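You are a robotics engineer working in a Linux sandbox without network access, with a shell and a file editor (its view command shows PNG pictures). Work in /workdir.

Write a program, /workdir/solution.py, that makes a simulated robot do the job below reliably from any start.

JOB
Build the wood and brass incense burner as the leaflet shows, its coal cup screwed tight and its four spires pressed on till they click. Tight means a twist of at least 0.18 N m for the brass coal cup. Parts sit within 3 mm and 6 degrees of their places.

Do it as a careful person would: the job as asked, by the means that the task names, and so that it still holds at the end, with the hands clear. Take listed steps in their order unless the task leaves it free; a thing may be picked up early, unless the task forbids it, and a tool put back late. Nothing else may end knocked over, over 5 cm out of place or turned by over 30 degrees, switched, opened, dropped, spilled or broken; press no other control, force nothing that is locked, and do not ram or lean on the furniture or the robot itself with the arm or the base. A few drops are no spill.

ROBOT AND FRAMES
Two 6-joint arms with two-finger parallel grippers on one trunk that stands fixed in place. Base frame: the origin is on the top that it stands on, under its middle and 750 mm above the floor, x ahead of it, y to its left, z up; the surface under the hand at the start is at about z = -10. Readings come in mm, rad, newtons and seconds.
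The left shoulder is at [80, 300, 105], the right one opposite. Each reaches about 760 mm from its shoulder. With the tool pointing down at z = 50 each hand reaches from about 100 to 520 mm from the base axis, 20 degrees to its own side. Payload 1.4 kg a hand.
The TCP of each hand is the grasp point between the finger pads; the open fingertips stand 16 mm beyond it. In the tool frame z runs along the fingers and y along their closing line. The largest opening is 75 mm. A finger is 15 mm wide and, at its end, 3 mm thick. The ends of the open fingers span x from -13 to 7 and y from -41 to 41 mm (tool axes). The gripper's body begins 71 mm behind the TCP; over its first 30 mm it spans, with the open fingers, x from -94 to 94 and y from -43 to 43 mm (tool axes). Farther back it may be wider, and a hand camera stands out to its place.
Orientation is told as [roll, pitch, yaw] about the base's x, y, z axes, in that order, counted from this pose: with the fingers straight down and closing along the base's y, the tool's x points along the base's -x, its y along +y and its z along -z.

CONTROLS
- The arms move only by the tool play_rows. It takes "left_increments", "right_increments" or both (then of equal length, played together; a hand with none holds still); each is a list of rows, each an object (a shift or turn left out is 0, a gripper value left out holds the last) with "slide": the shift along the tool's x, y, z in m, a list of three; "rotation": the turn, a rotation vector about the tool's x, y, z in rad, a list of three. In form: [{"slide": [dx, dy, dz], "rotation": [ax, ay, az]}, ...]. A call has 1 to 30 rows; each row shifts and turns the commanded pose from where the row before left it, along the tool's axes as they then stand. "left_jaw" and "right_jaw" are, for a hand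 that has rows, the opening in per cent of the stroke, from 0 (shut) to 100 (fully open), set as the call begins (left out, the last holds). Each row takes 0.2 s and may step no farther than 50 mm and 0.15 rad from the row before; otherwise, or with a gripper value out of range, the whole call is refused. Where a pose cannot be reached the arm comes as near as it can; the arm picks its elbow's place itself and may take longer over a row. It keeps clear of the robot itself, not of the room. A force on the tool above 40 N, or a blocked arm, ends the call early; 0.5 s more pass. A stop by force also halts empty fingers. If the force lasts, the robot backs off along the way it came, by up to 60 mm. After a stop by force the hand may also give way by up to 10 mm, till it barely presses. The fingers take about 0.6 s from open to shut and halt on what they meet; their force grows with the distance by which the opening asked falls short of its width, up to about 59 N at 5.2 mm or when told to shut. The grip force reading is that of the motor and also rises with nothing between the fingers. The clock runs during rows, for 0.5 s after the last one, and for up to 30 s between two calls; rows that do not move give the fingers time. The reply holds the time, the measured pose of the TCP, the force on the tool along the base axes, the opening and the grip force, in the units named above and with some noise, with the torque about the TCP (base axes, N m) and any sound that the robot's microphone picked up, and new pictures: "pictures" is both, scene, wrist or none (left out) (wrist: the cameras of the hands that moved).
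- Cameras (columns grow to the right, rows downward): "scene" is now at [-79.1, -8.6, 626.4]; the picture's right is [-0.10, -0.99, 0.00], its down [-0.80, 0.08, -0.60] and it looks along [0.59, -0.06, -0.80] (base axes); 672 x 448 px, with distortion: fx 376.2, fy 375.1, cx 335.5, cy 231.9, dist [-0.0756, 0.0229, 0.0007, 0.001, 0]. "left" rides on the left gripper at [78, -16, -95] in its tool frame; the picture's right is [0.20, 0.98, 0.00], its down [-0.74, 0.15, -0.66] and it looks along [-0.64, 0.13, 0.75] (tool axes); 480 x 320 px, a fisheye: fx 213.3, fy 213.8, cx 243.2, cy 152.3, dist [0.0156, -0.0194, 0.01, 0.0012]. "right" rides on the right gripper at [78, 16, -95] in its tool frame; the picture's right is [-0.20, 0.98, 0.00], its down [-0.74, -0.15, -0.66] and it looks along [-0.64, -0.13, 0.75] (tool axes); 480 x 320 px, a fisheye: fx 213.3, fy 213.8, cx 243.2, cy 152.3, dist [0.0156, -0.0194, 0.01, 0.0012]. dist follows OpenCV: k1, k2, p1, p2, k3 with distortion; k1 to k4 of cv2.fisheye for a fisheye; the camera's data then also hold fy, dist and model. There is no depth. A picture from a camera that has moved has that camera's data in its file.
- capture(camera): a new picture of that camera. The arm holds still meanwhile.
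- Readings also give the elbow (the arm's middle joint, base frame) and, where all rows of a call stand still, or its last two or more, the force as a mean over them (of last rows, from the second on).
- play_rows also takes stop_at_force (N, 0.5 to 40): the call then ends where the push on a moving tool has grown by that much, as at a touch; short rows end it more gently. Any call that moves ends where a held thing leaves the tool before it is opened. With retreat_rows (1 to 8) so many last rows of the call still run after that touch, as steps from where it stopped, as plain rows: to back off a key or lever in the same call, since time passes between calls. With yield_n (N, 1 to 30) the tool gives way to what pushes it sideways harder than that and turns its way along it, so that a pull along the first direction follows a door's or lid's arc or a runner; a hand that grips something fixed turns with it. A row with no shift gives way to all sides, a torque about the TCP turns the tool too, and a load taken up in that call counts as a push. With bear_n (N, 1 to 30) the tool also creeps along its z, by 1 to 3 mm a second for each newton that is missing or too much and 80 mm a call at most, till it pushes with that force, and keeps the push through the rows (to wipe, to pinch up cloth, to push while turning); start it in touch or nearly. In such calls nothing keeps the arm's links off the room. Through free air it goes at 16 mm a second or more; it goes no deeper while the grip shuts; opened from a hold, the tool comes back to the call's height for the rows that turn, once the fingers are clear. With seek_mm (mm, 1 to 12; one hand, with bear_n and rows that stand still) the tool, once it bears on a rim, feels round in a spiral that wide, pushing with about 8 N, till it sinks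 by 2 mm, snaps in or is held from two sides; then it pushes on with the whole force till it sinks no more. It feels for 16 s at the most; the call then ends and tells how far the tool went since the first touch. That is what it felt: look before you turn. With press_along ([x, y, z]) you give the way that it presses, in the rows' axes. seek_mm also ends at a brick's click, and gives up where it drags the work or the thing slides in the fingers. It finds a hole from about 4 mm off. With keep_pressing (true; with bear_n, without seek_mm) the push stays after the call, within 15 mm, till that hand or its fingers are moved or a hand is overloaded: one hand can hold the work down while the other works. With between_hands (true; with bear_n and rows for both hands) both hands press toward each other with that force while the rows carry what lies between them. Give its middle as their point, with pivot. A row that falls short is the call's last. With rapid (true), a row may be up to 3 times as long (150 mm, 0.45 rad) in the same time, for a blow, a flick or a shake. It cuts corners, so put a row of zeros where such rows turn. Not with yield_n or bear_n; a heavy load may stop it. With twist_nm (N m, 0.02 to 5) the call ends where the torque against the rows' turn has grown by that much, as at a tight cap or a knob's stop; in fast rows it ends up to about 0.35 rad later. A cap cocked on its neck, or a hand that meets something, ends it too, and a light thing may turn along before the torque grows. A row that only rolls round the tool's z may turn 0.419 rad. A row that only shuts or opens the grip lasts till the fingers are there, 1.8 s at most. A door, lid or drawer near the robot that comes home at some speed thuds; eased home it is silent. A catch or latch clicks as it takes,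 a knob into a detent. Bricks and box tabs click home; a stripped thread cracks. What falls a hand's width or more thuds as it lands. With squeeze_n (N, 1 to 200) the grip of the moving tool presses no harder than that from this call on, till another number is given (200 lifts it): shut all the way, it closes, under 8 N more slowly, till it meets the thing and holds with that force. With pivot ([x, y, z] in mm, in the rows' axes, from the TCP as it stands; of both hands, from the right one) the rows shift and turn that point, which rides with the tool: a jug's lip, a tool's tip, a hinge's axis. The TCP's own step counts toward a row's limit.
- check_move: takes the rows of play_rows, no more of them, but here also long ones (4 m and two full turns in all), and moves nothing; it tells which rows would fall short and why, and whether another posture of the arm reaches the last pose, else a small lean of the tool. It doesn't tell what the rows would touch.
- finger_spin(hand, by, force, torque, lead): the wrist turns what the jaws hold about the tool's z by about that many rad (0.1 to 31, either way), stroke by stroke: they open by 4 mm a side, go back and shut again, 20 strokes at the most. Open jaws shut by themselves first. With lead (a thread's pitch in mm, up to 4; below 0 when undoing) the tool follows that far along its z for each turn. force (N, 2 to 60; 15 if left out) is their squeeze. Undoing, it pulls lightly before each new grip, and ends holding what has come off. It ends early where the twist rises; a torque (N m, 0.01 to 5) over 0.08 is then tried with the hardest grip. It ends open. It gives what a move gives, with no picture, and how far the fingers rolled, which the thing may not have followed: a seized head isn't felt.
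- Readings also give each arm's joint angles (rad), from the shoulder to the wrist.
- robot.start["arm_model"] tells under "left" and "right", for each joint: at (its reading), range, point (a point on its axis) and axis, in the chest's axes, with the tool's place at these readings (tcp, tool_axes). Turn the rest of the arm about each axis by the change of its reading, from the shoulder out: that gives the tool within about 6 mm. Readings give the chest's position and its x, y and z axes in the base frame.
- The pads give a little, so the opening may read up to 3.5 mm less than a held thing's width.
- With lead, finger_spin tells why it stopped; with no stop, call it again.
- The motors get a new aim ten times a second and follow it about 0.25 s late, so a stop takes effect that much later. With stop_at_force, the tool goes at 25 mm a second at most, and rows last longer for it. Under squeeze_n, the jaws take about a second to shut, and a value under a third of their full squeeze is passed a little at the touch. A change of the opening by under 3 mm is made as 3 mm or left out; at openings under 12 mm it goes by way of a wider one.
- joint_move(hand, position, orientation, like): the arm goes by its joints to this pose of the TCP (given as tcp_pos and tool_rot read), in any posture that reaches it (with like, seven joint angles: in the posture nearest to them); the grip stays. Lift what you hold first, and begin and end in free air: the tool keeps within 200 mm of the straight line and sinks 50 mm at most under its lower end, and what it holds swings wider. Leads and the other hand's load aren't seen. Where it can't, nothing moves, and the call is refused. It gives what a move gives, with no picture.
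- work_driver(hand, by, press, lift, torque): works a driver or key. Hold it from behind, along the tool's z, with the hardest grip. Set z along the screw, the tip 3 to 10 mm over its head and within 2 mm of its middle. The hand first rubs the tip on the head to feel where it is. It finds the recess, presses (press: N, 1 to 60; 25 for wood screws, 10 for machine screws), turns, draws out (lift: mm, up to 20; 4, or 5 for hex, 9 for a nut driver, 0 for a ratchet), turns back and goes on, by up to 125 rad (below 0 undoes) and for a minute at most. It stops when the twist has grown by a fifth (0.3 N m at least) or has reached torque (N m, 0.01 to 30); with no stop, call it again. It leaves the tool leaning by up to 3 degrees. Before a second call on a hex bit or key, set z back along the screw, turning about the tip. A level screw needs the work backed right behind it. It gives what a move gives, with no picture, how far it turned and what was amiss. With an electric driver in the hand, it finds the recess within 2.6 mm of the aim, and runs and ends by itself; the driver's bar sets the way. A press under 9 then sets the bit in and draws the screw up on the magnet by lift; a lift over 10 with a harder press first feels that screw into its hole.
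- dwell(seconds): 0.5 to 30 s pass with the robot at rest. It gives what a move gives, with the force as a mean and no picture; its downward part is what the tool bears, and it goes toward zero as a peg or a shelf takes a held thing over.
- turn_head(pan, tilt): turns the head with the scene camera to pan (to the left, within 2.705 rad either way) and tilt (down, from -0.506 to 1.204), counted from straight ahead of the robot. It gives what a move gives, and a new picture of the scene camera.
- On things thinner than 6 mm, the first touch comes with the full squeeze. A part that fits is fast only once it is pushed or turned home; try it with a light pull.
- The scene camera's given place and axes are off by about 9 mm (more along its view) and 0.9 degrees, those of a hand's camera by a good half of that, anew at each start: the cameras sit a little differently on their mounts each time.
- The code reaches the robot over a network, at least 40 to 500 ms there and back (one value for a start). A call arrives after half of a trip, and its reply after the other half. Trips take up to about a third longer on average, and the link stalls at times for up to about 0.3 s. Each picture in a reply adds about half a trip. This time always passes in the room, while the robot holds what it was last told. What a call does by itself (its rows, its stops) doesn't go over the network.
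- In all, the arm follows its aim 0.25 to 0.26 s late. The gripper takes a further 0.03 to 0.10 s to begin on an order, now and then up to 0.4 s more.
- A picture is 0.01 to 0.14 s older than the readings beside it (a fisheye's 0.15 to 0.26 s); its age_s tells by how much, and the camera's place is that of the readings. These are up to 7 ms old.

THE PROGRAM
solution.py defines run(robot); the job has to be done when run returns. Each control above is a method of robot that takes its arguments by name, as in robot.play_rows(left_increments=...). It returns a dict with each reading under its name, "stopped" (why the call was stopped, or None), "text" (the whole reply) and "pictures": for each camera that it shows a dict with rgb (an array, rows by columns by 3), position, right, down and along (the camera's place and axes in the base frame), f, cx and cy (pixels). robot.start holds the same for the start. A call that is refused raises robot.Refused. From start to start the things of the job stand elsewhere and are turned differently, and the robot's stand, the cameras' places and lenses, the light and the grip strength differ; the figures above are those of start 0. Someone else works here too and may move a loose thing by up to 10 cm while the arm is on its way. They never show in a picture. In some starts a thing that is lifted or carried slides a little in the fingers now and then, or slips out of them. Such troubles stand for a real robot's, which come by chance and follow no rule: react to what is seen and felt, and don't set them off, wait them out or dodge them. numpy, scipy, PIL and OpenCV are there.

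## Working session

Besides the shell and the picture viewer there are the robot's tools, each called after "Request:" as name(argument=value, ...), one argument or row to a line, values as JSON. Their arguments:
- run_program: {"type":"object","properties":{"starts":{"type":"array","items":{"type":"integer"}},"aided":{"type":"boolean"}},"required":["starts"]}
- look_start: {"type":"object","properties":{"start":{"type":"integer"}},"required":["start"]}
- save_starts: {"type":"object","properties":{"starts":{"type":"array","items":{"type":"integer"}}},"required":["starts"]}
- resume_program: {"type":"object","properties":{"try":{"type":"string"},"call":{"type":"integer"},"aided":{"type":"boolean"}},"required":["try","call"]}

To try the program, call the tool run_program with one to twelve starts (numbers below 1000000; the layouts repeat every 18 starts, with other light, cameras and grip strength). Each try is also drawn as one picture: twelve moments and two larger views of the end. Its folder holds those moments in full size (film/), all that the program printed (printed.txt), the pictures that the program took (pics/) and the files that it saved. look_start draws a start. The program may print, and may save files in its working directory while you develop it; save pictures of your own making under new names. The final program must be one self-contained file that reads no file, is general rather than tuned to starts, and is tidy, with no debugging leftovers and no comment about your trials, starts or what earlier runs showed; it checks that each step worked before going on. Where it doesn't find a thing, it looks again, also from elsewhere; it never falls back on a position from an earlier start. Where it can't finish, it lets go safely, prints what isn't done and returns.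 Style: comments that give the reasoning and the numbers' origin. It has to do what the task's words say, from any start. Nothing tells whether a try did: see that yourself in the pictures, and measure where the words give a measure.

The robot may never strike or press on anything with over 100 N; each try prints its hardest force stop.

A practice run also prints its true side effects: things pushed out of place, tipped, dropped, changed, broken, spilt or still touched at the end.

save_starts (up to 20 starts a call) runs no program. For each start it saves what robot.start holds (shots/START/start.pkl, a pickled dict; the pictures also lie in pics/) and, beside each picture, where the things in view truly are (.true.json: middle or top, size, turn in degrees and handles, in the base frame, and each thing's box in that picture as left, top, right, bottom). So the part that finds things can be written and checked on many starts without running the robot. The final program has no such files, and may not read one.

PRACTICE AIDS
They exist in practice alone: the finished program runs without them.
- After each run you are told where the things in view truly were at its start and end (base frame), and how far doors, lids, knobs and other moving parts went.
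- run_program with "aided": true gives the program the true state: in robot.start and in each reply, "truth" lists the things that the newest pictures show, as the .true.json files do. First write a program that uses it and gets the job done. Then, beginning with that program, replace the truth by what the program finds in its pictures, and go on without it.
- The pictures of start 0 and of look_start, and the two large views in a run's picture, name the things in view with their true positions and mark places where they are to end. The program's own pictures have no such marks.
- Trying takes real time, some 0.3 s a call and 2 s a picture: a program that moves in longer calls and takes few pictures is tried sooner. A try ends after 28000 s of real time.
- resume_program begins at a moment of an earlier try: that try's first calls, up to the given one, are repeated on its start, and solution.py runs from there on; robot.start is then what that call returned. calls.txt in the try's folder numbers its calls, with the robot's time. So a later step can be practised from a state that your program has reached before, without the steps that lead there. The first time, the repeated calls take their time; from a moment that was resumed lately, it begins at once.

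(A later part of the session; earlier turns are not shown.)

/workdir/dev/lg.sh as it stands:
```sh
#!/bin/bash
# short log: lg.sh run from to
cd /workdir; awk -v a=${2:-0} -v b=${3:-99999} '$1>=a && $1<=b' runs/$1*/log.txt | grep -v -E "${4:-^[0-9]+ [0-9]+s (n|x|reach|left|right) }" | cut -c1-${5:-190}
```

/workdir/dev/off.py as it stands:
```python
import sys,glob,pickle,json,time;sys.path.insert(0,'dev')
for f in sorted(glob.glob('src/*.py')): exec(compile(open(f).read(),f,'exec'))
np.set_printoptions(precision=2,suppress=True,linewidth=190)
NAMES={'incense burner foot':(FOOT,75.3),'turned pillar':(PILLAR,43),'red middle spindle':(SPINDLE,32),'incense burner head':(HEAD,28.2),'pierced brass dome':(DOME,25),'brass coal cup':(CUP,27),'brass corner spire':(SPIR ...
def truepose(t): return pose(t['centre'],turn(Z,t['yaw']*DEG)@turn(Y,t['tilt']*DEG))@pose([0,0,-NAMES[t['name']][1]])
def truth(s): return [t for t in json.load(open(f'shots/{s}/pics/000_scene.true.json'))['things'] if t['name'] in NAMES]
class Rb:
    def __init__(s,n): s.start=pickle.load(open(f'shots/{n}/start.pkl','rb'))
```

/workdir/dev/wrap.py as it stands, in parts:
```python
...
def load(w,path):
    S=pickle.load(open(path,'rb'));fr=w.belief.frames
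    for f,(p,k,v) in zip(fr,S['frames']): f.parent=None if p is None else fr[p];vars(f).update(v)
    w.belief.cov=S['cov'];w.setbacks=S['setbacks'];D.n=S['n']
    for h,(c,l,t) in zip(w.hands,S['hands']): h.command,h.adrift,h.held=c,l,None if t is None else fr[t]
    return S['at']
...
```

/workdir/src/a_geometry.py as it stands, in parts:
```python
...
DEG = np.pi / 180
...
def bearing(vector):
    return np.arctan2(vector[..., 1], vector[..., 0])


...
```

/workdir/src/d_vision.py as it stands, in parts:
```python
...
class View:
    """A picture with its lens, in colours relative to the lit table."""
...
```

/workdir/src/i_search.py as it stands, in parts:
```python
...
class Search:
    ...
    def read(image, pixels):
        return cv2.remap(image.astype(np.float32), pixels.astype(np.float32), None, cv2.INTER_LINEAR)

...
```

```bash
cd /workdir && dev/lg.sh 027_start41 0 166 | head -120; cat dev/wrap.py
```

```text
7 14s   pic1 s:
8 14s   pic2 s: leafl+94(2.7,-3.1)
8 14s adopt leafl [667.1 119.2 88.3] 0 True
9 16s   pic3 s:
10 16s   pic4 s: head+89(2.6,5.8)
10 16s adopt head [ 319.5 -264. 24. ] 0 True
10 16s adopt foot [294.2 -53.5 26.7] 0 True
10 16s adopt holde [193. 111.9 10. ] 0 True
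10 16s adopt polis [ 695.3 -416. 14. ] 0 True
10 16s adopt cup [ 168. -241.1 27. ] 0 True
10 16s adopt dome [ 487.8 -262.7 25.2] 0 True
10 16s adopt spind [227.3 289.9 32. ] 0 True
10 16s adopt spire0 [183.7 393.3 7.3] 90 True
10 16s adopt spire1 [477. 225. 7.3] 90 True
10 16s adopt spire2 [456.9 86.4 7.3] 90 True
10 16s adopt spire3 [508. 80.1 7.3] 90 True
11 26s   pic5 s:
11 26s ADVANCE spindle
11 26s plan spind left 0.43 None 0.52
14 32s   pic6 l: holde+86(24.7,14.0) spind+97(6.9,-2.0)
16 34s   pic7 l: holde+82(2.2,2.2) pilla0+88(0.3,0.1) spind+98(1.4,-0.4)
18 36s   pic8 l: pilla0+83(1.2,-0.4) spind+96(0.6,0.2)
20 40s grasp left spind tilt 30.03 push [ 0.3 -0.1 -1.5] tz 52 -10 F [-0.2 0.6 -1.5] w 24.8
22 42s   pic9 l: spind+89(0.5,0.1)
22 42s place left spind 
25 48s   pic10 l: foot+98(9.4,1.3) spind+82(0.1,0.1)
26 48s   pic11 s: foot+90(0.7,0.9) spind+89(1.5,0.2)
29 50s   pic12 l: foot+99(2.0,0.1) spind+73(0.0,0.0)
37 57s lower off [-0.5 0.3 98.1] [0.1 0.2 0.2] push [-0.1 0.3 0.9] tz -38 -20 F [ 0.8 -1.8 1.2] w 24.8 sd [1.3 1.2 1.3 0.3 0.5 8. ]
51 74s lowered None off [1.9 1. 0.2] [-0.1 -0.4 0. ] push [ 0.5 -1.3 -3.7] tz 75 10 F [ 1.9 -2.9 -2.4] w 24.8
55 78s   pic13 l: foot+90(0.9,0.3) spind+90(0.3,0.1)
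55 78s sits spind True [ 0.8 0.4 -0.1] 0.04
55 78s ADVANCE pillar
55 78s plan pilla2 right 0.36 None 0.55
60 91s   pic14 r: foot+91(7.5,-0.7) holde+98(2.5,-2.0) pilla0+99(0.3,-0.0) pilla1+93(0.4,0.3) pilla2+73(0.4,0.1) pilla3+97(0.6,0.4)
62 93s   pic15 r: foot+93(1.5,1.4) holde+97(1.3,0.2) pilla0+96(0.3,-0.1) pilla1+97(0.1,0.1) pilla2+75(0.1,0.1) pilla3+98(0.0,0.0)
64 96s   pic16 r: foot+95(0.4,0.0) holde+96(0.9,-0.3) pilla0+88(0.0,0.1) pilla1+96(0.1,-0.0) pilla2+67(0.1,0.2) pilla3+100(0.1,-0.1)
65 98s grasp right pilla2 tilt 32.17 push [ 0.1 0.3 -1.2] tz 12 -10 F [ 0.2 0.4 -0.8] w 16.7
67 100s   pic17 r: pilla2+59(0.5,0.1)
67 100s place right pilla2 
70 106s   pic18 r: foot+91(4.5,3.9) spind+78(0.3,-0.4) pilla2+93(0.1,-0.1)
71 106s   pic19 s: foot+90(0.1,0.3) spind+76(0.2,-0.2)
74 109s   pic20 r: foot+91(0.6,0.5) spind+83(0.2,0.1) pilla2+92(0.0,-0.0)
80 114s lower off [ 0.2 0.1 14.9] [ 0.2 -0. 0. ] push [-0.2 -0. 0.3] tz 25 10 F [0.8 0.6 1.5] w 16.7 sd [1. 1. 0.8 0.4 0.5 2.3]
85 120s lowered None off [-0.9 0.6 10.4] [ 0.5 0.2 -0.1] push [ 1.2 0.3 -3.2] tz 6 0 F [ 1.6 2.6 -2. ] w 16.7
86 120s   pic21 r: foot+82(0.6,-0.2) spind+77(0.1,-0.4) pilla2+92(0.0,-0.1)
91 124s lower off [-0.1 -0.5 13.9] [-0.1 -0.1 0. ] push [ 0.2 -0. -1. ] tz 15 0 F [-0.6 -1.3 0.9] w 16.7 sd [1. 1. 0.7 0.4 0.5 2.3]
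98 132s lowered None off [-0.8 0.1 0.3] [ 0.1 -0.3 0.5] push [ 1.5 0.5 -3.9] tz 40 -20 F [-1.4 0.1 -3.1] w 16.7
102 137s   pic22 r: foot+88(0.3,0.0) pilla2+94(0.3,0.1) spind+71(0.1,-0.1)
102 137s sits pilla2 True [-0.7 0.3 0.6] 0.01
102 137s ADVANCE pillar
102 137s plan pilla3 left 0.19 None 0.37
107 148s   pic23 l: foot+84(4.5,0.6) holde+98(0.3,0.3) pilla0+81(0.5,-0.3) pilla1+62(0.2,-0.0) pilla3+96(0.1,0.1)
109 150s   pic24 l: foot+89(2.3,0.4) holde+94(0.2,0.2) pilla0+79(0.1,0.0) pilla1+99(0.2,-0.2) pilla3+95(0.1,0.1)
111 152s   pic25 l: foot+88(0.1,0.3) holde+93(0.1,0.0) pilla0+83(0.1,-0.1) pilla1+99(0.0,-0.2) pilla3+94(0.1,0.0)
112 155s grasp left pilla3 tilt 31.57 push [ 0.4 -0.4 -1.5] tz 6 -20 F [ 1. -0. -0.9] w 16.7
114 157s   pic26 l: pilla3+92(0.3,0.0)
114 157s place left pilla3 
117 161s   pic27 l: foot-9 pilla2+96(36.0,32.7) spind-19 pilla3+70(0.1,-0.0)
118 161s   pic28 s: foot+89(14.2,4.5) spind+73(0.1,-0.0)
125 168s   pic29 l: foot-6 pilla2-4 spind-23 pilla3+71(0.1,-0.1)
133 175s lower off [ 1.2 -1.5 16.8] [-0.8 -0.1 0.1] push [ 1.1 -2.3 -6.3] tz 21 0 F [-1.3 1.9 -9.1] w 16.6 sd [2.7 2.5 2.5 0.9 0.5 2.3]
133 175s lowered None off [ 1.2 -1.5 16.8] [-0.8 -0.1 0.1] push [ 1.1 -2.3 -6.3] tz 21 0 F [-1.3 1.9 -9.1] w 16.6
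134 175s   pic30 l: foot-5 pilla2+29(35.1,19.8) spind-24 pilla3+84(0.1,-0.1)
143 185s lower off [ 0. -1.9 14.8] [-0.4 -0.1 -0.2] push [ 0.2 -1.1 -1.8] tz 3 40 F [-2. 3.2 -3.2] w 16.6 sd [6.3 5.7 2.3 1. 0.7 7.4]
147 190s lowered None off [ 1.6 -1.5 13.7] [-0.6 -0.4 0. ] push [ 0.1 -1.1 -3.3] tz -28 30 F [-1. 0.5 -4.3] w 16.6
148 190s   pic31 l: foot-8 pilla2-10 spind-11 pilla3+51(0.1,-0.2)
157 198s lower off [-1. -0.1 14.9] [ 0.1 0.1 -0.1] push [ 0.5 -0.9 -0.8] tz -4 0 F [-2.2 3.1 -1.5] w 16.6 sd [6.5 5.8 1.4 0.9 0.7 7.4]
162 204s lowered None off [ 0.3 0.4 11.8] [-0.2 -0.2 -0. ] push [ 0.8 -2.2 -3.4] tz -18 10 F [ 1.1 -3.4 -1.6] w 16.6
163 204s   pic32 l: foot-4 pilla2+89(28.2,41.0) spind-25 pilla3+66(0.1,-0.2)
165 208s MISHAP the left hand met something on its way
165 208s DISENGAGE
# ---------------- development wrapper
import pickle,traceback,os,sys,time
np.set_printoptions(precision=1,suppress=True,linewidth=250)
NAMES={'incense burner foot':(FOOT,75.3),'turned pillar':(PILLAR,43),'red middle spindle':(SPINDLE,32),'incense burner head':(HEAD,28.2),'pierced brass dome':(DOME,25),'brass coal cup':(CUP,27),'brass corner spire':(SPIRE,16.5),'pillar holder':(HOLDER,10),'leaflet':(LEAFLET,132.5),'tin of brass polish':(TIN,14)}
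def truepose(t): return pose(t['centre'],turn(Z,t['yaw']*DEG)@turn(Y,t['tilt']*DEG))@pose([0,0,-NAMES[t['name']][1]])
class D: n=0;t=0;pic=None;np_=0;job=None;im=None;line='';depth=0;rec=[]
def flush():
    if D.im is not None:
        os.makedirs('ov',exist_ok=True);im=np.ascontiguousarray(D.im[::-1,::-1]) if D.fish else D.im
        cv2.imwrite(f'ov_{D.np_:03d}.jpg',im,[1,88]);D.im=None
    if D.line: print(D.line,file=open('log.txt','a'));D.line=''
def say(*a):
    flush();print(f'{D.n} {D.t:.0f}s',*[' '.join(str(round(x,2) if isinstance(x,float) else x).split()) for x in a],file=open('log.txt','a'))
class Spy:
    def __init__(s,robot): s.r=robot;s.start=robot.start;s.Refused=robot.Refused;D.rec.append(('start',{},robot.start))
    def __getattr__(s,name):
        def f(**kw):
            r=getattr(s.r,name)(**kw);D.n+=1;D.t=r.get('time_s',D.t);D.rec.append((name,kw,r))
            odd={k:r[k] for k in r if r[k] is not None and('reach' in k or 'sound' in k or k=='stopped' or k not in s.start and 'mean' not in k and 'allow' not in k and k not in('taken','truth','stops so far'))}
            if odd: say('  !!',odd)
            for cam,p in r.get('pictures',{}).items():
                flush();D.np_+=1;D.fish=cam!='scene';D.line=f'{D.n} {D.t:.0f}s   pic{D.np_} {cam[0]}:'
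                D.im=cv2.resize((255*(p['rgb'][...,::-1]/255.)**.7).astype(np.uint8),None,fx=2,fy=2,interpolation=cv2.INTER_CUBIC)
            return r
        return f
def hook(cls,name,before=None,after=None):
    if not hasattr(cls,name): return
    old=getattr(cls,name)
    def new(*a,**k):
        c=before(*a,**k) if before else None
        r=old(*a,**k)
        if after: after(c,r,*a,**k)
        return r
    setattr(cls,name,new)
def nm(t): return t.kind.name.split()[-1][:5]+(str(D.job.all(t.kind).index(t)) if t.kind in(PILLAR,SPIRE) else '')
def a_see(c,r,w,view,cam,th,*a,**k):
    F=cam.sees(th);o=Outline(view,[(th.kind.shape,F)]+w.scene(cam,[th]));q=o.quality(F) if o.plain.sum() else 0
    D.fits[-1].update(result=r,end=F);m=th.kind.body.middle;d=apply(F,m)-apply(c[0],m);al=d@unit(apply(F,m))
    if r is not None: D.line+=f" {nm(th)}{'+' if r else '?' if r is None else '-'}{q*100:.0f}"+(f"({np.sqrt(max(0,d@d-al*al)):.1f},{al:.1f})" if r else '')
    if D.im is not None:
        for p in o.project(F)[0]:
            x,y=np.round(p*2+.5).astype(int);D.im[y,x]=(0,255,0) if r else (255,0,255)
D.fits=[]
def b_see(w,view,cam,th,*a,**k):
    sh={id(k.shape):i for i,k in enumerate(KINDS)};sh.update({id(fingers(h.opening)):float(h.opening) for h in w.hands})
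    D.fits.append(dict(pic=D.np_,n=D.n,kind=KINDS.index(th.kind),held=any(h.held is th for h in w.hands),start=cam.sees(th),spread=w.belief.spread(cam,th),slack=w.belief.slopes(cam,th)@w.belief.slack(w.belief.chain(cam,th)-view.confirmed)@w.belief.slopes(cam,th).T,table=th.parent is w.table,fitted=th.fitted,
        scene=[(sh.get(id(s)) if id(s) in sh else (s.bodies[0].middles,s.bodies[0].radii),f) for s,f in w.scene(cam,[th])]))
    D.loos=False;return cam.sees(th),
hook(World,'see',b_see,a_see)
hook(Frame,'loosen',lambda *a:setattr(D,'loos',True))
def stat(h,seat=None):
    p=h.push();s=f'push {p[:3]} tz {p[5]:.0f} {h.load[5]:.0f} F {-h.load[:3]} w {h.opening}'
    if seat is not None: m=motion(seat,h.held.pose if h.held else h.tool.pose@inverse(D.hold));s=f'off {m[:3]} {m[3:]/DEG} '+s
    return s
D.seat=None;D.hold=pose()
hook(Hand,'nudge',None,lambda c,r,h,*a,**k:D.seat is not None and say('    n',stat(h,D.seat)))
hook(Hand,'exert',None,lambda c,r,h,*a,**k:D.seat is not None and say('    x',a[2:],stat(h,D.seat)))
hook(Hand,'reach',lambda *a,**k:D.n,lambda c,r,h,tool,point=(0,0,8),*a,**k:say('   reach',D.n-c,apply(tool,point)-apply(h.tool.pose,point),'push',h.push()[:3]))
def sd(w,a,b): return np.sqrt(w.belief.spread(a,b).diagonal())/np.r_[1,1,1,DEG,DEG,DEG]
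def b_lower(w,h,goal,seat,*a,**k): D.seat=goal.base.pose@seat;say('  lower',stat(h,D.seat),'sd',sd(w,goal.base,h.held))
hook(Job,'lower',b_lower,lambda c,r,w,h,*a,**k:say('  lowered',r,stat(h,D.seat)))
hook(Job,'let_go',lambda *a,**k:setattr(D,'seat',None))
D.scr=False
hook(Job,'screw',lambda *a:(setattr(D,'seat',None),setattr(D,'scr',True)))
hook(Job,'let_go',lambda *a:setattr(D,'scr',False))
hook(Hand,'exert',None,lambda c,r,h,t,p,f:D.scr and print(f'{f:.0f}:{h.load[5]:.0f},{-h.push()[5]:.0f}',end=' ' if f else '\n',file=open('screw.txt','a')))
hook(Job,'press',lambda w,h,t,s:(setattr(D,'seat',t.pose),setattr(D,'hold',s)))
hook(Job,'grasp',None,lambda c,r,w,h,t,*a,**k:say('  grasp',h.name,nm(t),'tilt',180-lean(t.local)/DEG,stat(h)))
hook(Job,'sits',None,lambda c,r,w,t,b,s,*a,**k:t.parent is b and say('  sits',nm(t),r,(inverse(s)@b.sees(t))[:3,3],float(lean(b.sees(t))/DEG)))
hook(Job,'advance',lambda w,k:(say('ADVANCE',k.name),save(w)))
hook(Job,'disengage',lambda w:(setattr(D,'seat',None),say('DISENGAGE'),save(w,'dis')))
hook(Job,'place',lambda w,h,g:say('  place',h.name,nm(h.held),'table' if g.base is w.table else ''))
hook(Search,'adopt',None,lambda c,r,s,t,f:say('  adopt',nm(t),apply(f,t.kind.body.middle),int(lean(f)/DEG),t.known))
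hook(Survey,'hover',lambda w,p,t:say('  hover',p))
_plan=plan
def plan(w,t,g):
    t0=time.time();r=_plan(w,t,g);say('  plan',nm(r.thing),r.hand and r.hand.name,float(r.cost),None if r.goal in(g,None) else r.goal.seats[0,:3,3],time.time()-t0);return r
_mi=Mishap.__init__
def _m(s,*a): _mi(s,*a);say('MISHAP',*a)
Mishap.__init__=_m
KINDS=[k for k,_ in NAMES.values()]
def save(w,at=None):
    fr=w.belief.frames;ix=lambda f:None if f is None else fr.index(f)
    S=dict(at=at,cov=w.belief.cov,frames=[(ix(f.parent),KINDS.index(f.kind) if isinstance(f,Thing) else None,{k:v for k,v in vars(f).items() if k not in('belief','parent','kind','arm')}) for f in fr],
      setbacks=w.setbacks,hands=[(h.command,h.adrift,ix(h.held)) for h in w.hands],n=D.n)
    pickle.dump(S,open(f'ck_{D.n}.pkl','wb'))
def load(w,path):
    S=pickle.load(open(path,'rb'));fr=w.belief.frames
    for f,(p,k,v) in zip(fr,S['frames']): f.parent=None if p is None else fr[p];vars(f).update(v)
    w.belief.cov=S['cov'];w.setbacks=S['setbacks'];D.n=S['n']
    for h,(c,l,t) in zip(w.hands,S['hands']): h.command,h.adrift,h.held=c,l,None if t is None else fr[t]
    return S['at']
def run(robot):
    now=robot.start;CK='/workdir/runs/CK';t0=time.process_time()
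    if now['time_s']>0: robot.start=pickle.load(open(os.path.dirname(CK)+'/start.pkl','rb'))
    pickle.dump(robot.start,open('start.pkl','wb'))
    w=D.job=Job(Spy(robot));w.reply=now
    try:
        for h in w.hands: h.hear(now)
        if now['time_s']>0:
            w.take_stock=lambda:None
            if load(w,CK)=='dis':
                with contextlib.suppress(Mishap): w.disengage()
        try: w.build();print('BUILT')
        except Failure as e: print('FAILURE',e);say('FAILURE',e)
        w.withdraw()
    except Exception as e:
        say(traceback.format_exc());print(traceback.format_exc()[-500:])
    say('END cpu',time.process_time()-t0);pickle.dump(D.rec,open('rec.pkl','wb'));pickle.dump(D.fits,open('fits.pkl','wb'))
    for h in w.hands: say(h.name,h.linkage.errors/DEG,motion(pose(h.base),h.linkage.parent.local)[:3],h.tool.local[:3,3])
```

```bash
cd /workdir && cat dev/ov.py; python3 dev/ov.py 027_start41 26,27,28,29 - 0.6 2; ls runs/027_start41 | grep -v -E "^(ov_|ck_)"; sed -n 112,120p runs/027_start41/calls.txt | cut -c1-250
```

```text
import sys,glob,cv2;sys.path.insert(0,'dev');from show import grid
d=glob.glob(f'runs/{sys.argv[1]}*')[0];ns=[int(x) for x in sys.argv[2].split(',')]
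box=list(map(int,sys.argv[3].split(','))) if len(sys.argv)>3 and sys.argv[3]!='-' else [0,0,1344,896];sc=float(sys.argv[4]) if len(sys.argv)>4 else 1
ims=[]
for n in ns:
    im=cv2.imread(f'{d}/ov_{n:03d}.jpg')[box[1]:box[3],box[0]:box[2]];im=cv2.resize(im,None,fx=sc,fy=sc,interpolation=cv2.INTER_AREA if sc<1 else cv2.INTER_CUBIC);cv2.putText(im,str(n),(4,14),0,.5,(0,255,0),1);ims.append(im)
grid(ims,int(sys.argv[5]) if len(sys.argv)>5 else len(ims))
calls.txt
film
film.png
fits.pkl
log.txt
ov
pics
printed.txt
rec.pkl
solution.py
start.pkl
112 155.1 s play_rows
113 157.0 s play_rows
114 157.1 s capture
115 160.5 s play_rows
116 161.2 s joint_move
117 161.3 s capture
118 161.9 s capture
119 164.5 s play_rows
120 165.3 s play_rows
```

View /workdir/v/a.png

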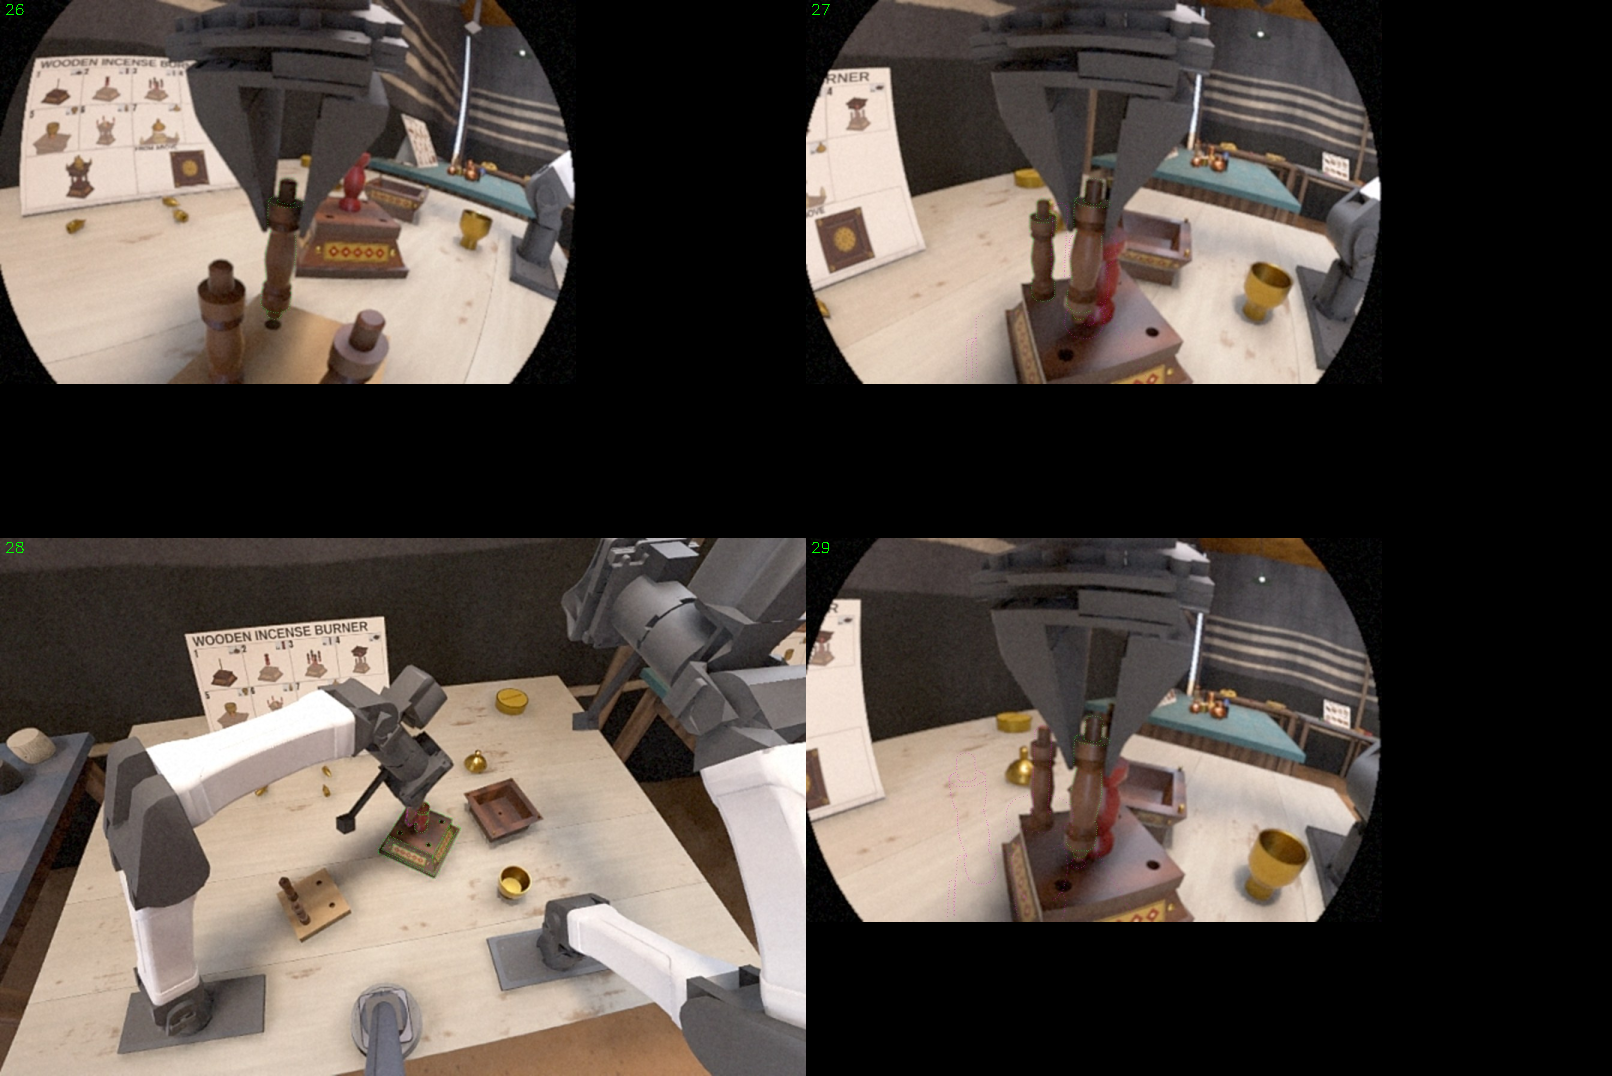

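```bash
cd /workdir && cat dev/fitlib.py | head -40; cat > /tmp/a.py <<'E'
import sys,pickle,numpy as np
exec(''.join(open(f).read() for f in sorted(__import__('glob').glob('src/*.py'))))
np.set_printoptions(precision=1,suppress=True,linewidth=200)
d='runs/027_start41/'
F=pickle.load(open(d+'fits.pkl','rb'));R=pickle.load(open(d+'rec.pkl','rb'))
for f in F:
    if f['kind']==0 and f['result']:
        r=R[f['n']][2]
        if 'scene' in r['pictures']:
            P=View(r['pictures']['scene']).given@f['end'];print(f['pic'],P[:3,3],bearing(P[:3,0])/DEG)
for n in (113,115,116):
    print(R[n][0],str(R[n][1])[:1200]);print(R[n][2]['text'][:700])
E
python3 /tmp/a.py
```

```text
exec(open('dev/off.py').read())
KINDS=[k for k,_ in NAMES.values()]
class Run:
    def __init__(s,run):
        s.d=glob.glob(f'runs/{run}*')[0];s.rec=pickle.load(open(s.d+'/rec.pkl','rb'));s.fits=pickle.load(open(s.d+'/fits.pkl','rb'))
        s.pics=[None]+[p for n,k,r in s.rec[1:] for p in r.get('pictures',{}).values()];s.v={}
    def view(s,n):
        if n not in s.v: s.v={n:View(s.pics[n])}
        return s.v[n]
    def inputs(s,f):
        k=KINDS[f['kind']]
        scene=[(k.shape,f['start'])]+[(KINDS[a].shape if isinstance(a,int) else fingers(a) if isinstance(a,float) else Shape([Balls(*a)]),b) for a,b in f['scene']]
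        m=k.body.middle;noise=variances(0.15,0.25);noise[:3,:3]+=np.outer(*[0.003*(inverse(f['start'])[:3,3]-m)]*2)
        return s.view(f['pic']),scene,f['spread']+restated(noise,pose(m))
U=np.r_[1,1,1,DEG,DEG,DEG]
def draw(view,scene,frame,box=None,S=3,label=''):
    im=cv2.resize((255*np.clip(view.colour[...,::-1],0,1)**.6).astype(np.uint8),None,fx=S,fy=S,interpolation=cv2.INTER_CUBIC)
    o=Outline(view,[(scene[0][0],frame)]+scene[1:]);p=o.project(frame)[0]
    q=o.quality(frame) if len(p) else 0
    if len(p):
      met=(abs(o.misses(frame))<1)&(o.strength>.25*o.trust)
      for (x,y),m,t in zip(p*S+(S-1)/2,met,o.trust): cv2.circle(im,(int(round(x)),int(round(y))),1 if t>.7 else 0,(0,255,0) if m else (255,0,255),-1)
    if box is None: box=np.r_[np.maximum(p.min(0)-12,0),p.max(0)+12].astype(int) if len(p) else [0,0,50,50]
    im=im[box[1]*S:box[3]*S,box[0]*S:box[2]*S]
    im=np.ascontiguousarray(im[::-1,::-1] if view.fisheye else im);cv2.putText(im,f'{label} {q:.2f}',(2,12),0,.45,(255,255,0));return im
def sheet(ims,W=1500,name='v/a.png'):
    rows=[[]]
    for im in ims:
        if sum(i.shape[1]+2 for i in rows[-1])+im.shape[1]>W and rows[-1]: rows.append([])
        rows[-1].append(im[:,:W])
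    out=np.zeros((sum(max(i.shape[0] for i in r)+2 for r in rows),min(W,max(sum(i.shape[1]+2 for i in r) for r in rows)),3),np.uint8);y=0
    for r in rows:
        x=0
        for i in r: out[y:y+i.shape[0],x:x+i.shape[1]]=i;x+=i.shape[1]+2
        y+=max(i.shape[0] for i in r)+2
    cv2.imwrite(name,out)
from scipy.spatial import cKDTree
def dims(make,p0,data,free,rounds=3,sig=1.5):
    """data: list of [view,F,others]"""
    p=dict(p0)
4 [290.  -57.8  -3.7] -37.679591217398674
11 [291.1 -56.1  -5.6] -37.681250289686105
19 [292.6 -56.3  -7.7] -37.79964513158109
28 [ 302.5 -103.2   -8.3] -36.014942876550876
play_rows {'left_increments': [{'slide': [-0.0022, -0.0001, -0.0036], 'rotation': [0.0, 0.0, -0.0]}, {'slide': [-0.0021, -0.0002, -0.0035], 'rotation': [0.0, 0.0, -0.0]}, {'slide': [-0.0022, -0.0001, -0.0036], 'rotation': [0.0, 0.0, -0.0]}, {'slide': [-0.0022, -0.0002, -0.0035], 'rotation': [0.0, 0.0, -0.0]}, {'slide': [-0.0021, -0.0001, -0.0036], 'rotation': [0.0, 0.0001, -0.0]}, {'slide': [-0.0022, -0.0001, -0.0036], 'rotation': [0.0, -0.0, -0.0]}, {'slide': [0.0, -0.0, 0.0], 'rotation': [0.0, -0.0, -0.0]}]}
time_s: 157.0
left_tcp_pos: [244.9, 94.5, 93.0]
left_tool_rot: [-0.047, -0.531, -0.828]
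left_wrist_force: [0.0, -0.2, -0.7]
left_wrist_torque: [-0.02, -0.05, 0.01]
left_grip_width: 16.7
left_grasp_force: 54.2
left_joint angles: [0.805, -0.295, 0.0, 2.246, 0.66, 1.511, -0.019]
left_elbow: [21.1, 341.0, 358.0]
right_tcp_pos: [345.0, -299.6, 441.5]
right_tool_rot: [3.007, -1.51, -3.011]
right_wrist_force: [0.5, 0.3, -0.3]
right_wrist_torque: [-0.03, 0.01, -0.03]
right_grip_width: 35.6
right_grasp_force: 0.1
right_joint angles: [0.003, -0.696, 0.0, 1.803, 0.405, 1.578, 0.007]
right_elbow: [-89.0, -301.2, 306.9]
left joints allow a turn about the tool's z of: [2.094, -2.094]
chest position: [-0.0
play_rows {'left_increments': [{'slide': [-0.0039, -0.0008, 0.0002], 'rotation': [0.0028, 0.0002, 0.0046]}, {'slide': [-0.0113, -0.0026, 0.0007], 'rotation': [0.0081, 0.0004, 0.0135]}, {'slide': [-0.0177, -0.0041, 0.0019], 'rotation': [0.0129, 0.0007, 0.0215]}, {'slide': [-0.0225, -0.0053, 0.0039], 'rotation': [0.0168, 0.0009, 0.028]}, {'slide': [-0.0253, -0.0063, 0.0063], 'rotation': [0.0196, 0.0008, 0.0326]}, {'slide': [-0.0258, -0.0068, 0.009], 'rotation': [0.0211, 0.0007, 0.0349]}, {'slide': [-0.0244, -0.0068, 0.0111], 'rotation': [0.021, 0.0006, 0.0349]}, {'slide': [-0.0211, -0.0063, 0.0121], 'rotation': [0.0197, 0.0004, 0.0326]}, {'slide': [-0.0168, -0.0054, 0.0117], 'rotation': [0.0168, 0.0002, 0.0279]}, {'slide': [-0.012, -0.0042, 0.0096], 'rotation': [0.013, 0.0001, 0.0214]}, {'slide': [-0.0072, -0.0026, 0.0064], 'rotation': [0.0081, 0.0, 0.0135]}, {'slide': [-0.0024, -0.0008, 0.0023], 'rotation': [0.0028, 0.0, 0.0046]}, {'slide': [0.0, -0.0, -0.0], 'rotation': [0.0, 0.0, -0.0]}]}
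time_s: 160.5
left_tcp_pos: [314.8, -91.4, 132.3]
left_tool_rot: [-0.035, -0.527, -1.129]
left_wrist_force: [-1.6, 2.8, 0.3]
left_wrist_torque: [0.01, -0.01, 0.03]
left_grip_width: 16.7
left_grasp_force: 54.1
left_joint angles: [0.965, 0.45, 0.0, 1.283, 0.892, 1.454, -0.141]
left_elbow: [137.1, 189.0, 343.0]
right_tcp_pos: [345.0, -299.6, 441.5]
right_tool_rot: [3.007, -1.51, -3.011]
right_wrist_force: [-0.6, 1.1, -1.0]
right_wrist_torque: [0.02, 0.0, 0.0]
right_grip_width: 35.6
right_grasp_force: 0.0
right_joint angles: [0.003, -0.696, 0.0, 1.803, 0.405, 1.578, 0.007]
right_elbow: [-89.0, -301.2, 306.9]
left joints allow a turn about the tool's z of: [1.92, -2.269]
chest position: [-0.0, -0
joint_move {'hand': 'left', 'position': [315.0498684199711, -101.3549350020765, 132.17530104657746], 'orientation': [-0.04376094176805978, -0.5489382586784517, -1.1409017011691687], 'like': [0.965, 0.45, 0.0, 1.283, 0.892, 1.454, -0.141]}
time_s: 161.2
left_tcp_pos: [314.7, -91.6, 131.8]
left_tool_rot: [-0.035, -0.522, -1.133]
left_wrist_force: [-3.8, 6.2, -1.6]
left_wrist_torque: [-0.03, -0.09, 0.02]
left_grip_width: 16.7
left_grasp_force: 54.0
left_joint angles: [0.965, 0.457, 0.0, 1.272, 0.902, 1.452, -0.145]
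left_elbow: [138.1, 188.1, 342.1]
right_tcp_pos: [345.0, -299.6, 441.5]
right_tool_rot: [3.007, -1.51, -3.011]
right_wrist_force: [-0.7, 0.2, -0.4]
right_wrist_torque: [0.04, 0.0, -0.03]
right_grip_width: 35.6
right_grasp_force: 0.0
right_joint angles: [0.003, -0.696, 0.0, 1.803, 0.405, 1.578, 0.007]
right_elbow: [-89.0, -301.2, 306.9]
chest position: [-0.0, -0.1, 104.9]
chest axes: [[1.0, 0.0, 0.0], [0.0, 1.0, 0.0], 
```

```bash
cd /workdir && cat src/j_plan.py dev/tplan.py dev/tp.sh dev/ed.py dev/off.py
```

```text
# --------------------------------------------------------------------------------------
# Planning: which hand takes a thing how, so that it can also put it where it is to go.
# Costs are about 1 for an awkward but sound choice, and infinite for an impossible one.
# --------------------------------------------------------------------------------------

def wide(kind, hold):
    """The opening in which a hand comes to a thing and leaves it."""
    return min(kind.span(hold) + (12 if kind is SPIRE else 18), 75)


def backed(tools, distance):
    """Tools drawn back, half along the fingers and half upward: the grasp stays in view."""
    return shifted(tools, distance * unit(UP - tools[..., :3, 2]))


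def awkwardness(world, hand, stages, thing, opening=75, caution=1):
    """The cost of each of some alternatives, given the tool's poses (stages x alternatives).

    A plan is made with caution, so that it still holds when things are seen better."""
    postures = hand.posture(np.array(stages))
    spare = room(postures).min(0)
    costs = np.full(len(spare), np.inf)
    able = spare > 0.01 + 0.03 * caution
    if able.any():
        postures = postures[:, able]
        gap = world.clearance(hand, postures, opening, [thing]).min(0)
        stretch = np.maximum(1 - postures[0, :, 2], 0)  # a straight arm is soft and inexact
        costs[able] = np.where(gap > 1.5 * caution - 0.5, 3 * np.exp(-spare[able] / 0.07) + 6 * np.exp(-gap / 4)
                               + postures[0, :, 4:] ** 2 @ [0.4, 0.08] + stretch, np.inf)
    # After setbacks chance has a say, so that the same failing choice is not made for ever.
    return costs + 0.3 * caution * min(world.setbacks, 4) * world.dice.random(len(costs))


def grips(kind, frame, cramped):
    """The ways to hold a thing that rests in a pose: its own pose (which end counts as its
    top), the grip, the tool's poses that give that grip, and its cost."""
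    ends = [frame, frame @ kind.reversal] if kind in (PILLAR, SPINDLE) else [frame]
    for end in ends:
        if lean(end) < 20 * DEG:
            for hold, cost in kind.grips:
                yield end, hold, spun(end, kind.spins) @ hold, cost
        elif lean(end) < 150 * DEG and not kind.body.square:
            # Where room is short, the hand may lean aside, or take a spire by base and tip.
            skews = range(0, 360, 90 if cramped and kind is SPIRE else 180)
            rolls = np.array([0, 13, -13] if cramped else [0]) * DEG
            for skew, tilt, roll in itertools.product(skews, range(-52, 53, 13), rolls):
                endwise = skew % 180 > 0
                point = kind.body.middle if endwise else UP * kind.hold
                # The fingertips, 16 mm past the TCP and 11 wide, stay 1.5 mm over the table.
                height = apply(kind.resting(lean(end) / DEG, 0), point)[2] - 1.5
                height -= 5.5 * abs(np.sin(tilt * DEG)) + (kind.width / 2 + 3) * abs(roll)
                depth = max(kind.depth, 16 - height / np.cos(tilt * DEG))
                axes = turn(Z, bearing(end[:3, 2]) + skew * DEG) @ turn(X, roll)
                tool = grip(apply(end, point), depth, tilt, axes)
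                if depth < 14:
                    yield end, inverse(end) @ tool, tool[None], (tilt / 40) ** 2 + 2 * endwise + 8 * abs(roll)


def takings(world, hand, thing, hold, tools, caution=1):
    stages = [tools, backed(tools, 20), backed(tools, 50), shifted(tools, 25 * UP)]
    return awkwardness(world, hand, stages, thing, wide(thing.kind, hold), caution)


class Goal:
    """Seats on a base, in every spin, of which any will do for a kind of thing."""

    def __init__(self, kind, base, seats):
        self.base, self.travel = base, kind.travel if isinstance(base, Thing) else 5
        self.seats = np.concatenate([spun(seat, kind.spins) for seat in seats])


def puttings(world, hand, thing, hold, goal, caution=1):
    """The cost of putting a thing, held in some grip, into each seat of a goal."""
    seats = goal.base.pose @ goal.seats
    tools = seats @ hold
    above = shifted(tools, (goal.travel + 12) * UP)
    stages = [tools, backed(tools, 20), backed(tools, 45), above]
    costs = awkwardness(world, hand, stages, thing, wide(thing.kind, hold), caution)
    if goal.base is not world.table and thing.kind.span(hold) != thing.kind.width:
        costs[:] = np.inf  # a pad covers its hole
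    if np.isfinite(costs).any():  # the hand's camera should see where the thing goes in
        mouths = seats[:, :3, 3] + (goal.travel + 3) * UP
        sight = np.linspace(mouths, (above @ hand.camera.local)[:, :3, 3], 20)[2:14]
        costs += 0.7 * (world.gaps(sight, [thing]).min(0) < 4)
        if thing.kind is CUP and goal.base is not world.table:  # it needs room to be turned
            costs += 6 / (costs < costs.min() + 1.5).sum()
    return costs


Way = collections.namedtuple('Way', 'cost thing hand end tool goal', defaults=[np.inf] + [None] * 5)


def cheapest(ways):
    return min(ways, key=lambda way: way.cost, default=Way())


def ways_to_take(world, thing, frame, cramped=False):
    """All ways to take a thing from a pose, the best first."""
    ways = []
    for hand, (end, hold, tools, cost) in itertools.product(world.hands, grips(thing.kind, frame, cramped)):
        costs = cost + takings(world, hand, thing, hold, tools)
        if np.isfinite(costs.min()):
            ways.append(Way(costs.min(), thing, hand, end, tools[costs.argmin()]))
    return sorted(ways, key=lambda way: way.cost)


def best_way(world, ways, goal):
    """Of some ways to take a thing, the best for bringing it straight to a goal."""
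    best = Way()
    for way in ways:
        if way.cost < best.cost:
            costs = puttings(world, way.hand, way.thing, inverse(way.end) @ way.tool, goal)
            best = cheapest([best, way._replace(cost=way.cost + costs.min(), goal=goal)])
    return best


def direct_way(world, thing, goal):
    return best_way(world, ways_to_take(world, thing, thing.pose), goal)


def free_spots(world, thing):
    """Poses in which a thing can rest on the table between the arms, the best places first."""
    kind = thing.kind
    places = np.array([[x, y, 0] for x in range(200, 461, 35) for y in range(-175, 176, 35)])
    disc = np.vstack([ring(share * kind.body.extent, 0, 0, 8) for share in (0.2, 0.6, 1)])
    free = world.gaps(apply(world.table.pose, places[:, None] + disc), [thing]).min(1)
    for _ in range(4):
        best = (np.minimum(free, 45) - norm(places - [290, 0, 0]) / 20).argmax()
        if free[best] < 15:
            break
        place = places[best]
        free[norm(places - place) < 90] = -np.inf
        if kind in (PILLAR, SPIRE):  # these stand too unsteadily
            yield from (pose(place + kind.radius * UP, turn(Z, SPINS[::3]) @ turn(Y, np.pi / 2))
                        @ pose(-kind.body.middle))
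        else:
            yield from pose(place, turn(Z, SPINS[:6 if kind.body.square else 1:2]))


def plan(world, things, goal):
    """The best way for one of some things to a goal, or to a spot from which it can go on."""
    best = cheapest(direct_way(world, thing, goal) for thing in things)
    detour = 3.0  # setting down and taking up again is worth avoiding
    for thing in things:
        ways = ways_to_take(world, thing, thing.pose, True) if best.cost > detour + 2.5 else []
        best = cheapest([best, best_way(world, ways, goal)])
        for spot in free_spots(world, thing):
            if not ways or best.cost < ways[0].cost + detour + 2.5:
                break
            first = best_way(world, ways[:20], Goal(thing.kind, world.table, [spot]))
            if first.cost + detour < best.cost:
                second = best_way(world, ways_to_take(world, thing, world.table.pose @ spot), goal)
                best = cheapest([best, first._replace(cost=first.cost + detour + second.cost)])
        if best.hand:
            return best
    raise Mishap(f'no hand can bring the {things[0].kind.name} to its place')


exec(open('dev/off.py').read())
np.set_printoptions(precision=0)
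def setup(s,rng=None):
    w=Job(Rb(s));T=[]
    for f in sorted(glob.glob(f'shots/{s}/pics/*.true.json')):
        for t in json.load(open(f))['things']:
            if t['name'] in NAMES and not any(norm(np.subtract(t['centre'],u['centre']))<3 for u in T): T.append(t)
    z=[truepose(t)[2,3] for t in T if t['name']=='incense burner foot'][0];w.table.local=pose([0,0,z])
    for t in T:
        k=NAMES[t['name']][0];th=next(x for x in w.all(k) if not x.parent);th.put(w.table,inverse(w.table.pose)@truepose(t),variances(1,1))
    for p,seat in zip(w.all(PILLAR),HOLDER_SEATS): w.seat(p,w.all(HOLDER)[0],seat)
    def go(h,q):
        h.command=h.read=h.chain(q)[-1];h.linkage.follow()
    for h in w.hands: go(h,PARKED)
    out=w.out=[]
    def travel(h,goal,opening=None):
        if goal is not PARKED: w.park(w.hands[h is w.hands[0]])
        w.route(h,goal,max(h.opening,opening or 0));go(h,goal)
    def take(way):
        h,t=way.hand,way.thing;out.append(f"{t.kind.name.split()[-1][:4]}{h.name[0].upper()}{way.cost:.1f}{'T' if way.goal.base is w.table else ''}")
        if norm(way.end[:3,3]-t.pose[:3,3])>1: t.restate(t.kind.reversal)
        travel(h,h.posture(backed(way.tool,50)),75);go(h,h.posture(way.tool));t.attach(h.tool);h.held=t;h.opening=t.kind.span(inverse(t.local));out[-1]+='e'*int(h.opening!=t.kind.width)
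    def lift(h,goal): go(h,h.posture(shifted(h.tool.pose,25*UP)))
    def place(h,goal):
        t=h.held;c=puttings(w,h,t,inverse(t.local),goal,0)
        if np.isinf(c.min()): raise Mishap('put')
        seat=goal.seats[c.argmin()];tool=goal.base.pose@seat@inverse(t.local);travel(h,h.posture(shifted(tool,(goal.travel+15)*UP)));go(h,h.posture(tool));return seat
    def let_go(h,t): h.opening=wide(t.kind,t.sees(h.tool));go(h,h.posture(backed(h.tool.pose,45)));return True
    def screw(h,cup,hold):
        tool=lambda a:spun(cup.pose,a)@hold;angles=np.arange(-18,19)*10*DEG
        costs=awkwardness(w,h,[tool(angles),shifted(tool(angles),8*UP)],cup,caution=0);runs=ndimage.label((costs<max(2.5,costs[18]+1))|(angles==0))[0];out.append(f'({np.ptp(angles[runs==runs[18]])/DEG:.0f})')
    w.travel,w.take,w.lift,w.place,w.let_go,w.screw=travel,take,lift,place,let_go,screw
    w.press=lambda *a:out.append('!');w.take_stock=w.disengage=lambda:None
    def find(t):
        if not t.known:
            out.append('NO '+t.kind.name);t.put(w.table,next(free_spots(w,t)),variances(1,1))
    w.find=find
    return w
if __name__=='__main__':
  import io
  for s in sys.argv[1:]:
    w=setup(int(s));t0=time.time();b=io.StringIO()
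    try:
        with contextlib.redirect_stdout(b): w.build()
    except Failure as e: w.out.append('FAIL '+str(e))
    print(s,f'{time.time()-t0:.0f}s',w.all(FOOT)[0].middle[:2],*w.out[:40],set(b.getvalue().split('\n'))-{''} or '',flush=True)
cd /workdir; export OMP_NUM_THREADS=1; (python3 dev/tplan.py 0 1 2 3 4 5 6 7 8 > /tmp/a.txt 2>&1 &  python3 dev/tplan.py 9 10 11 12 13 14 15 16 17 > /tmp/b.txt 2>&1; wait); cat /tmp/a.txt /tmp/b.txt | sed -E 's/ (spin|pill|head|dome|cup)[LR][01]\.[0-9]//g; s/spir([LR])/\1/g'
def sub(f,a,b):
    f=f if '/' in f else __import__('glob').glob(f'/workdir/src/{f}_*.py')[0]
    s=open(f).read();assert s.count(a)==1,(f,a,s.count(a));open(f,'w').write(s.replace(a,b))

def cut(f,a,b,new):
    import glob;s=open(glob.glob(f'src/{f}_*')[0]).read();i=s.index(a);j=s.index(b,i) if b else len(s);sub(f,s[i:j],new)
import sys,glob,pickle,json,time;sys.path.insert(0,'dev')
for f in sorted(glob.glob('src/*.py')): exec(compile(open(f).read(),f,'exec'))
np.set_printoptions(precision=2,suppress=True,linewidth=190)
NAMES={'incense burner foot':(FOOT,75.3),'turned pillar':(PILLAR,43),'red middle spindle':(SPINDLE,32),'incense burner head':(HEAD,28.2),'pierced brass dome':(DOME,25),'brass coal cup':(CUP,27),'brass corner spire':(SPIRE,16.5),'pillar holder':(HOLDER,10),'leaflet':(LEAFLET,132.5),'tin of brass polish':(TIN,14)}
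def truepose(t): return pose(t['centre'],turn(Z,t['yaw']*DEG)@turn(Y,t['tilt']*DEG))@pose([0,0,-NAMES[t['name']][1]])
def truth(s): return [t for t in json.load(open(f'shots/{s}/pics/000_scene.true.json'))['things'] if t['name'] in NAMES]
class Rb:
    def __init__(s,n): s.start=pickle.load(open(f'shots/{n}/start.pkl','rb'))
```

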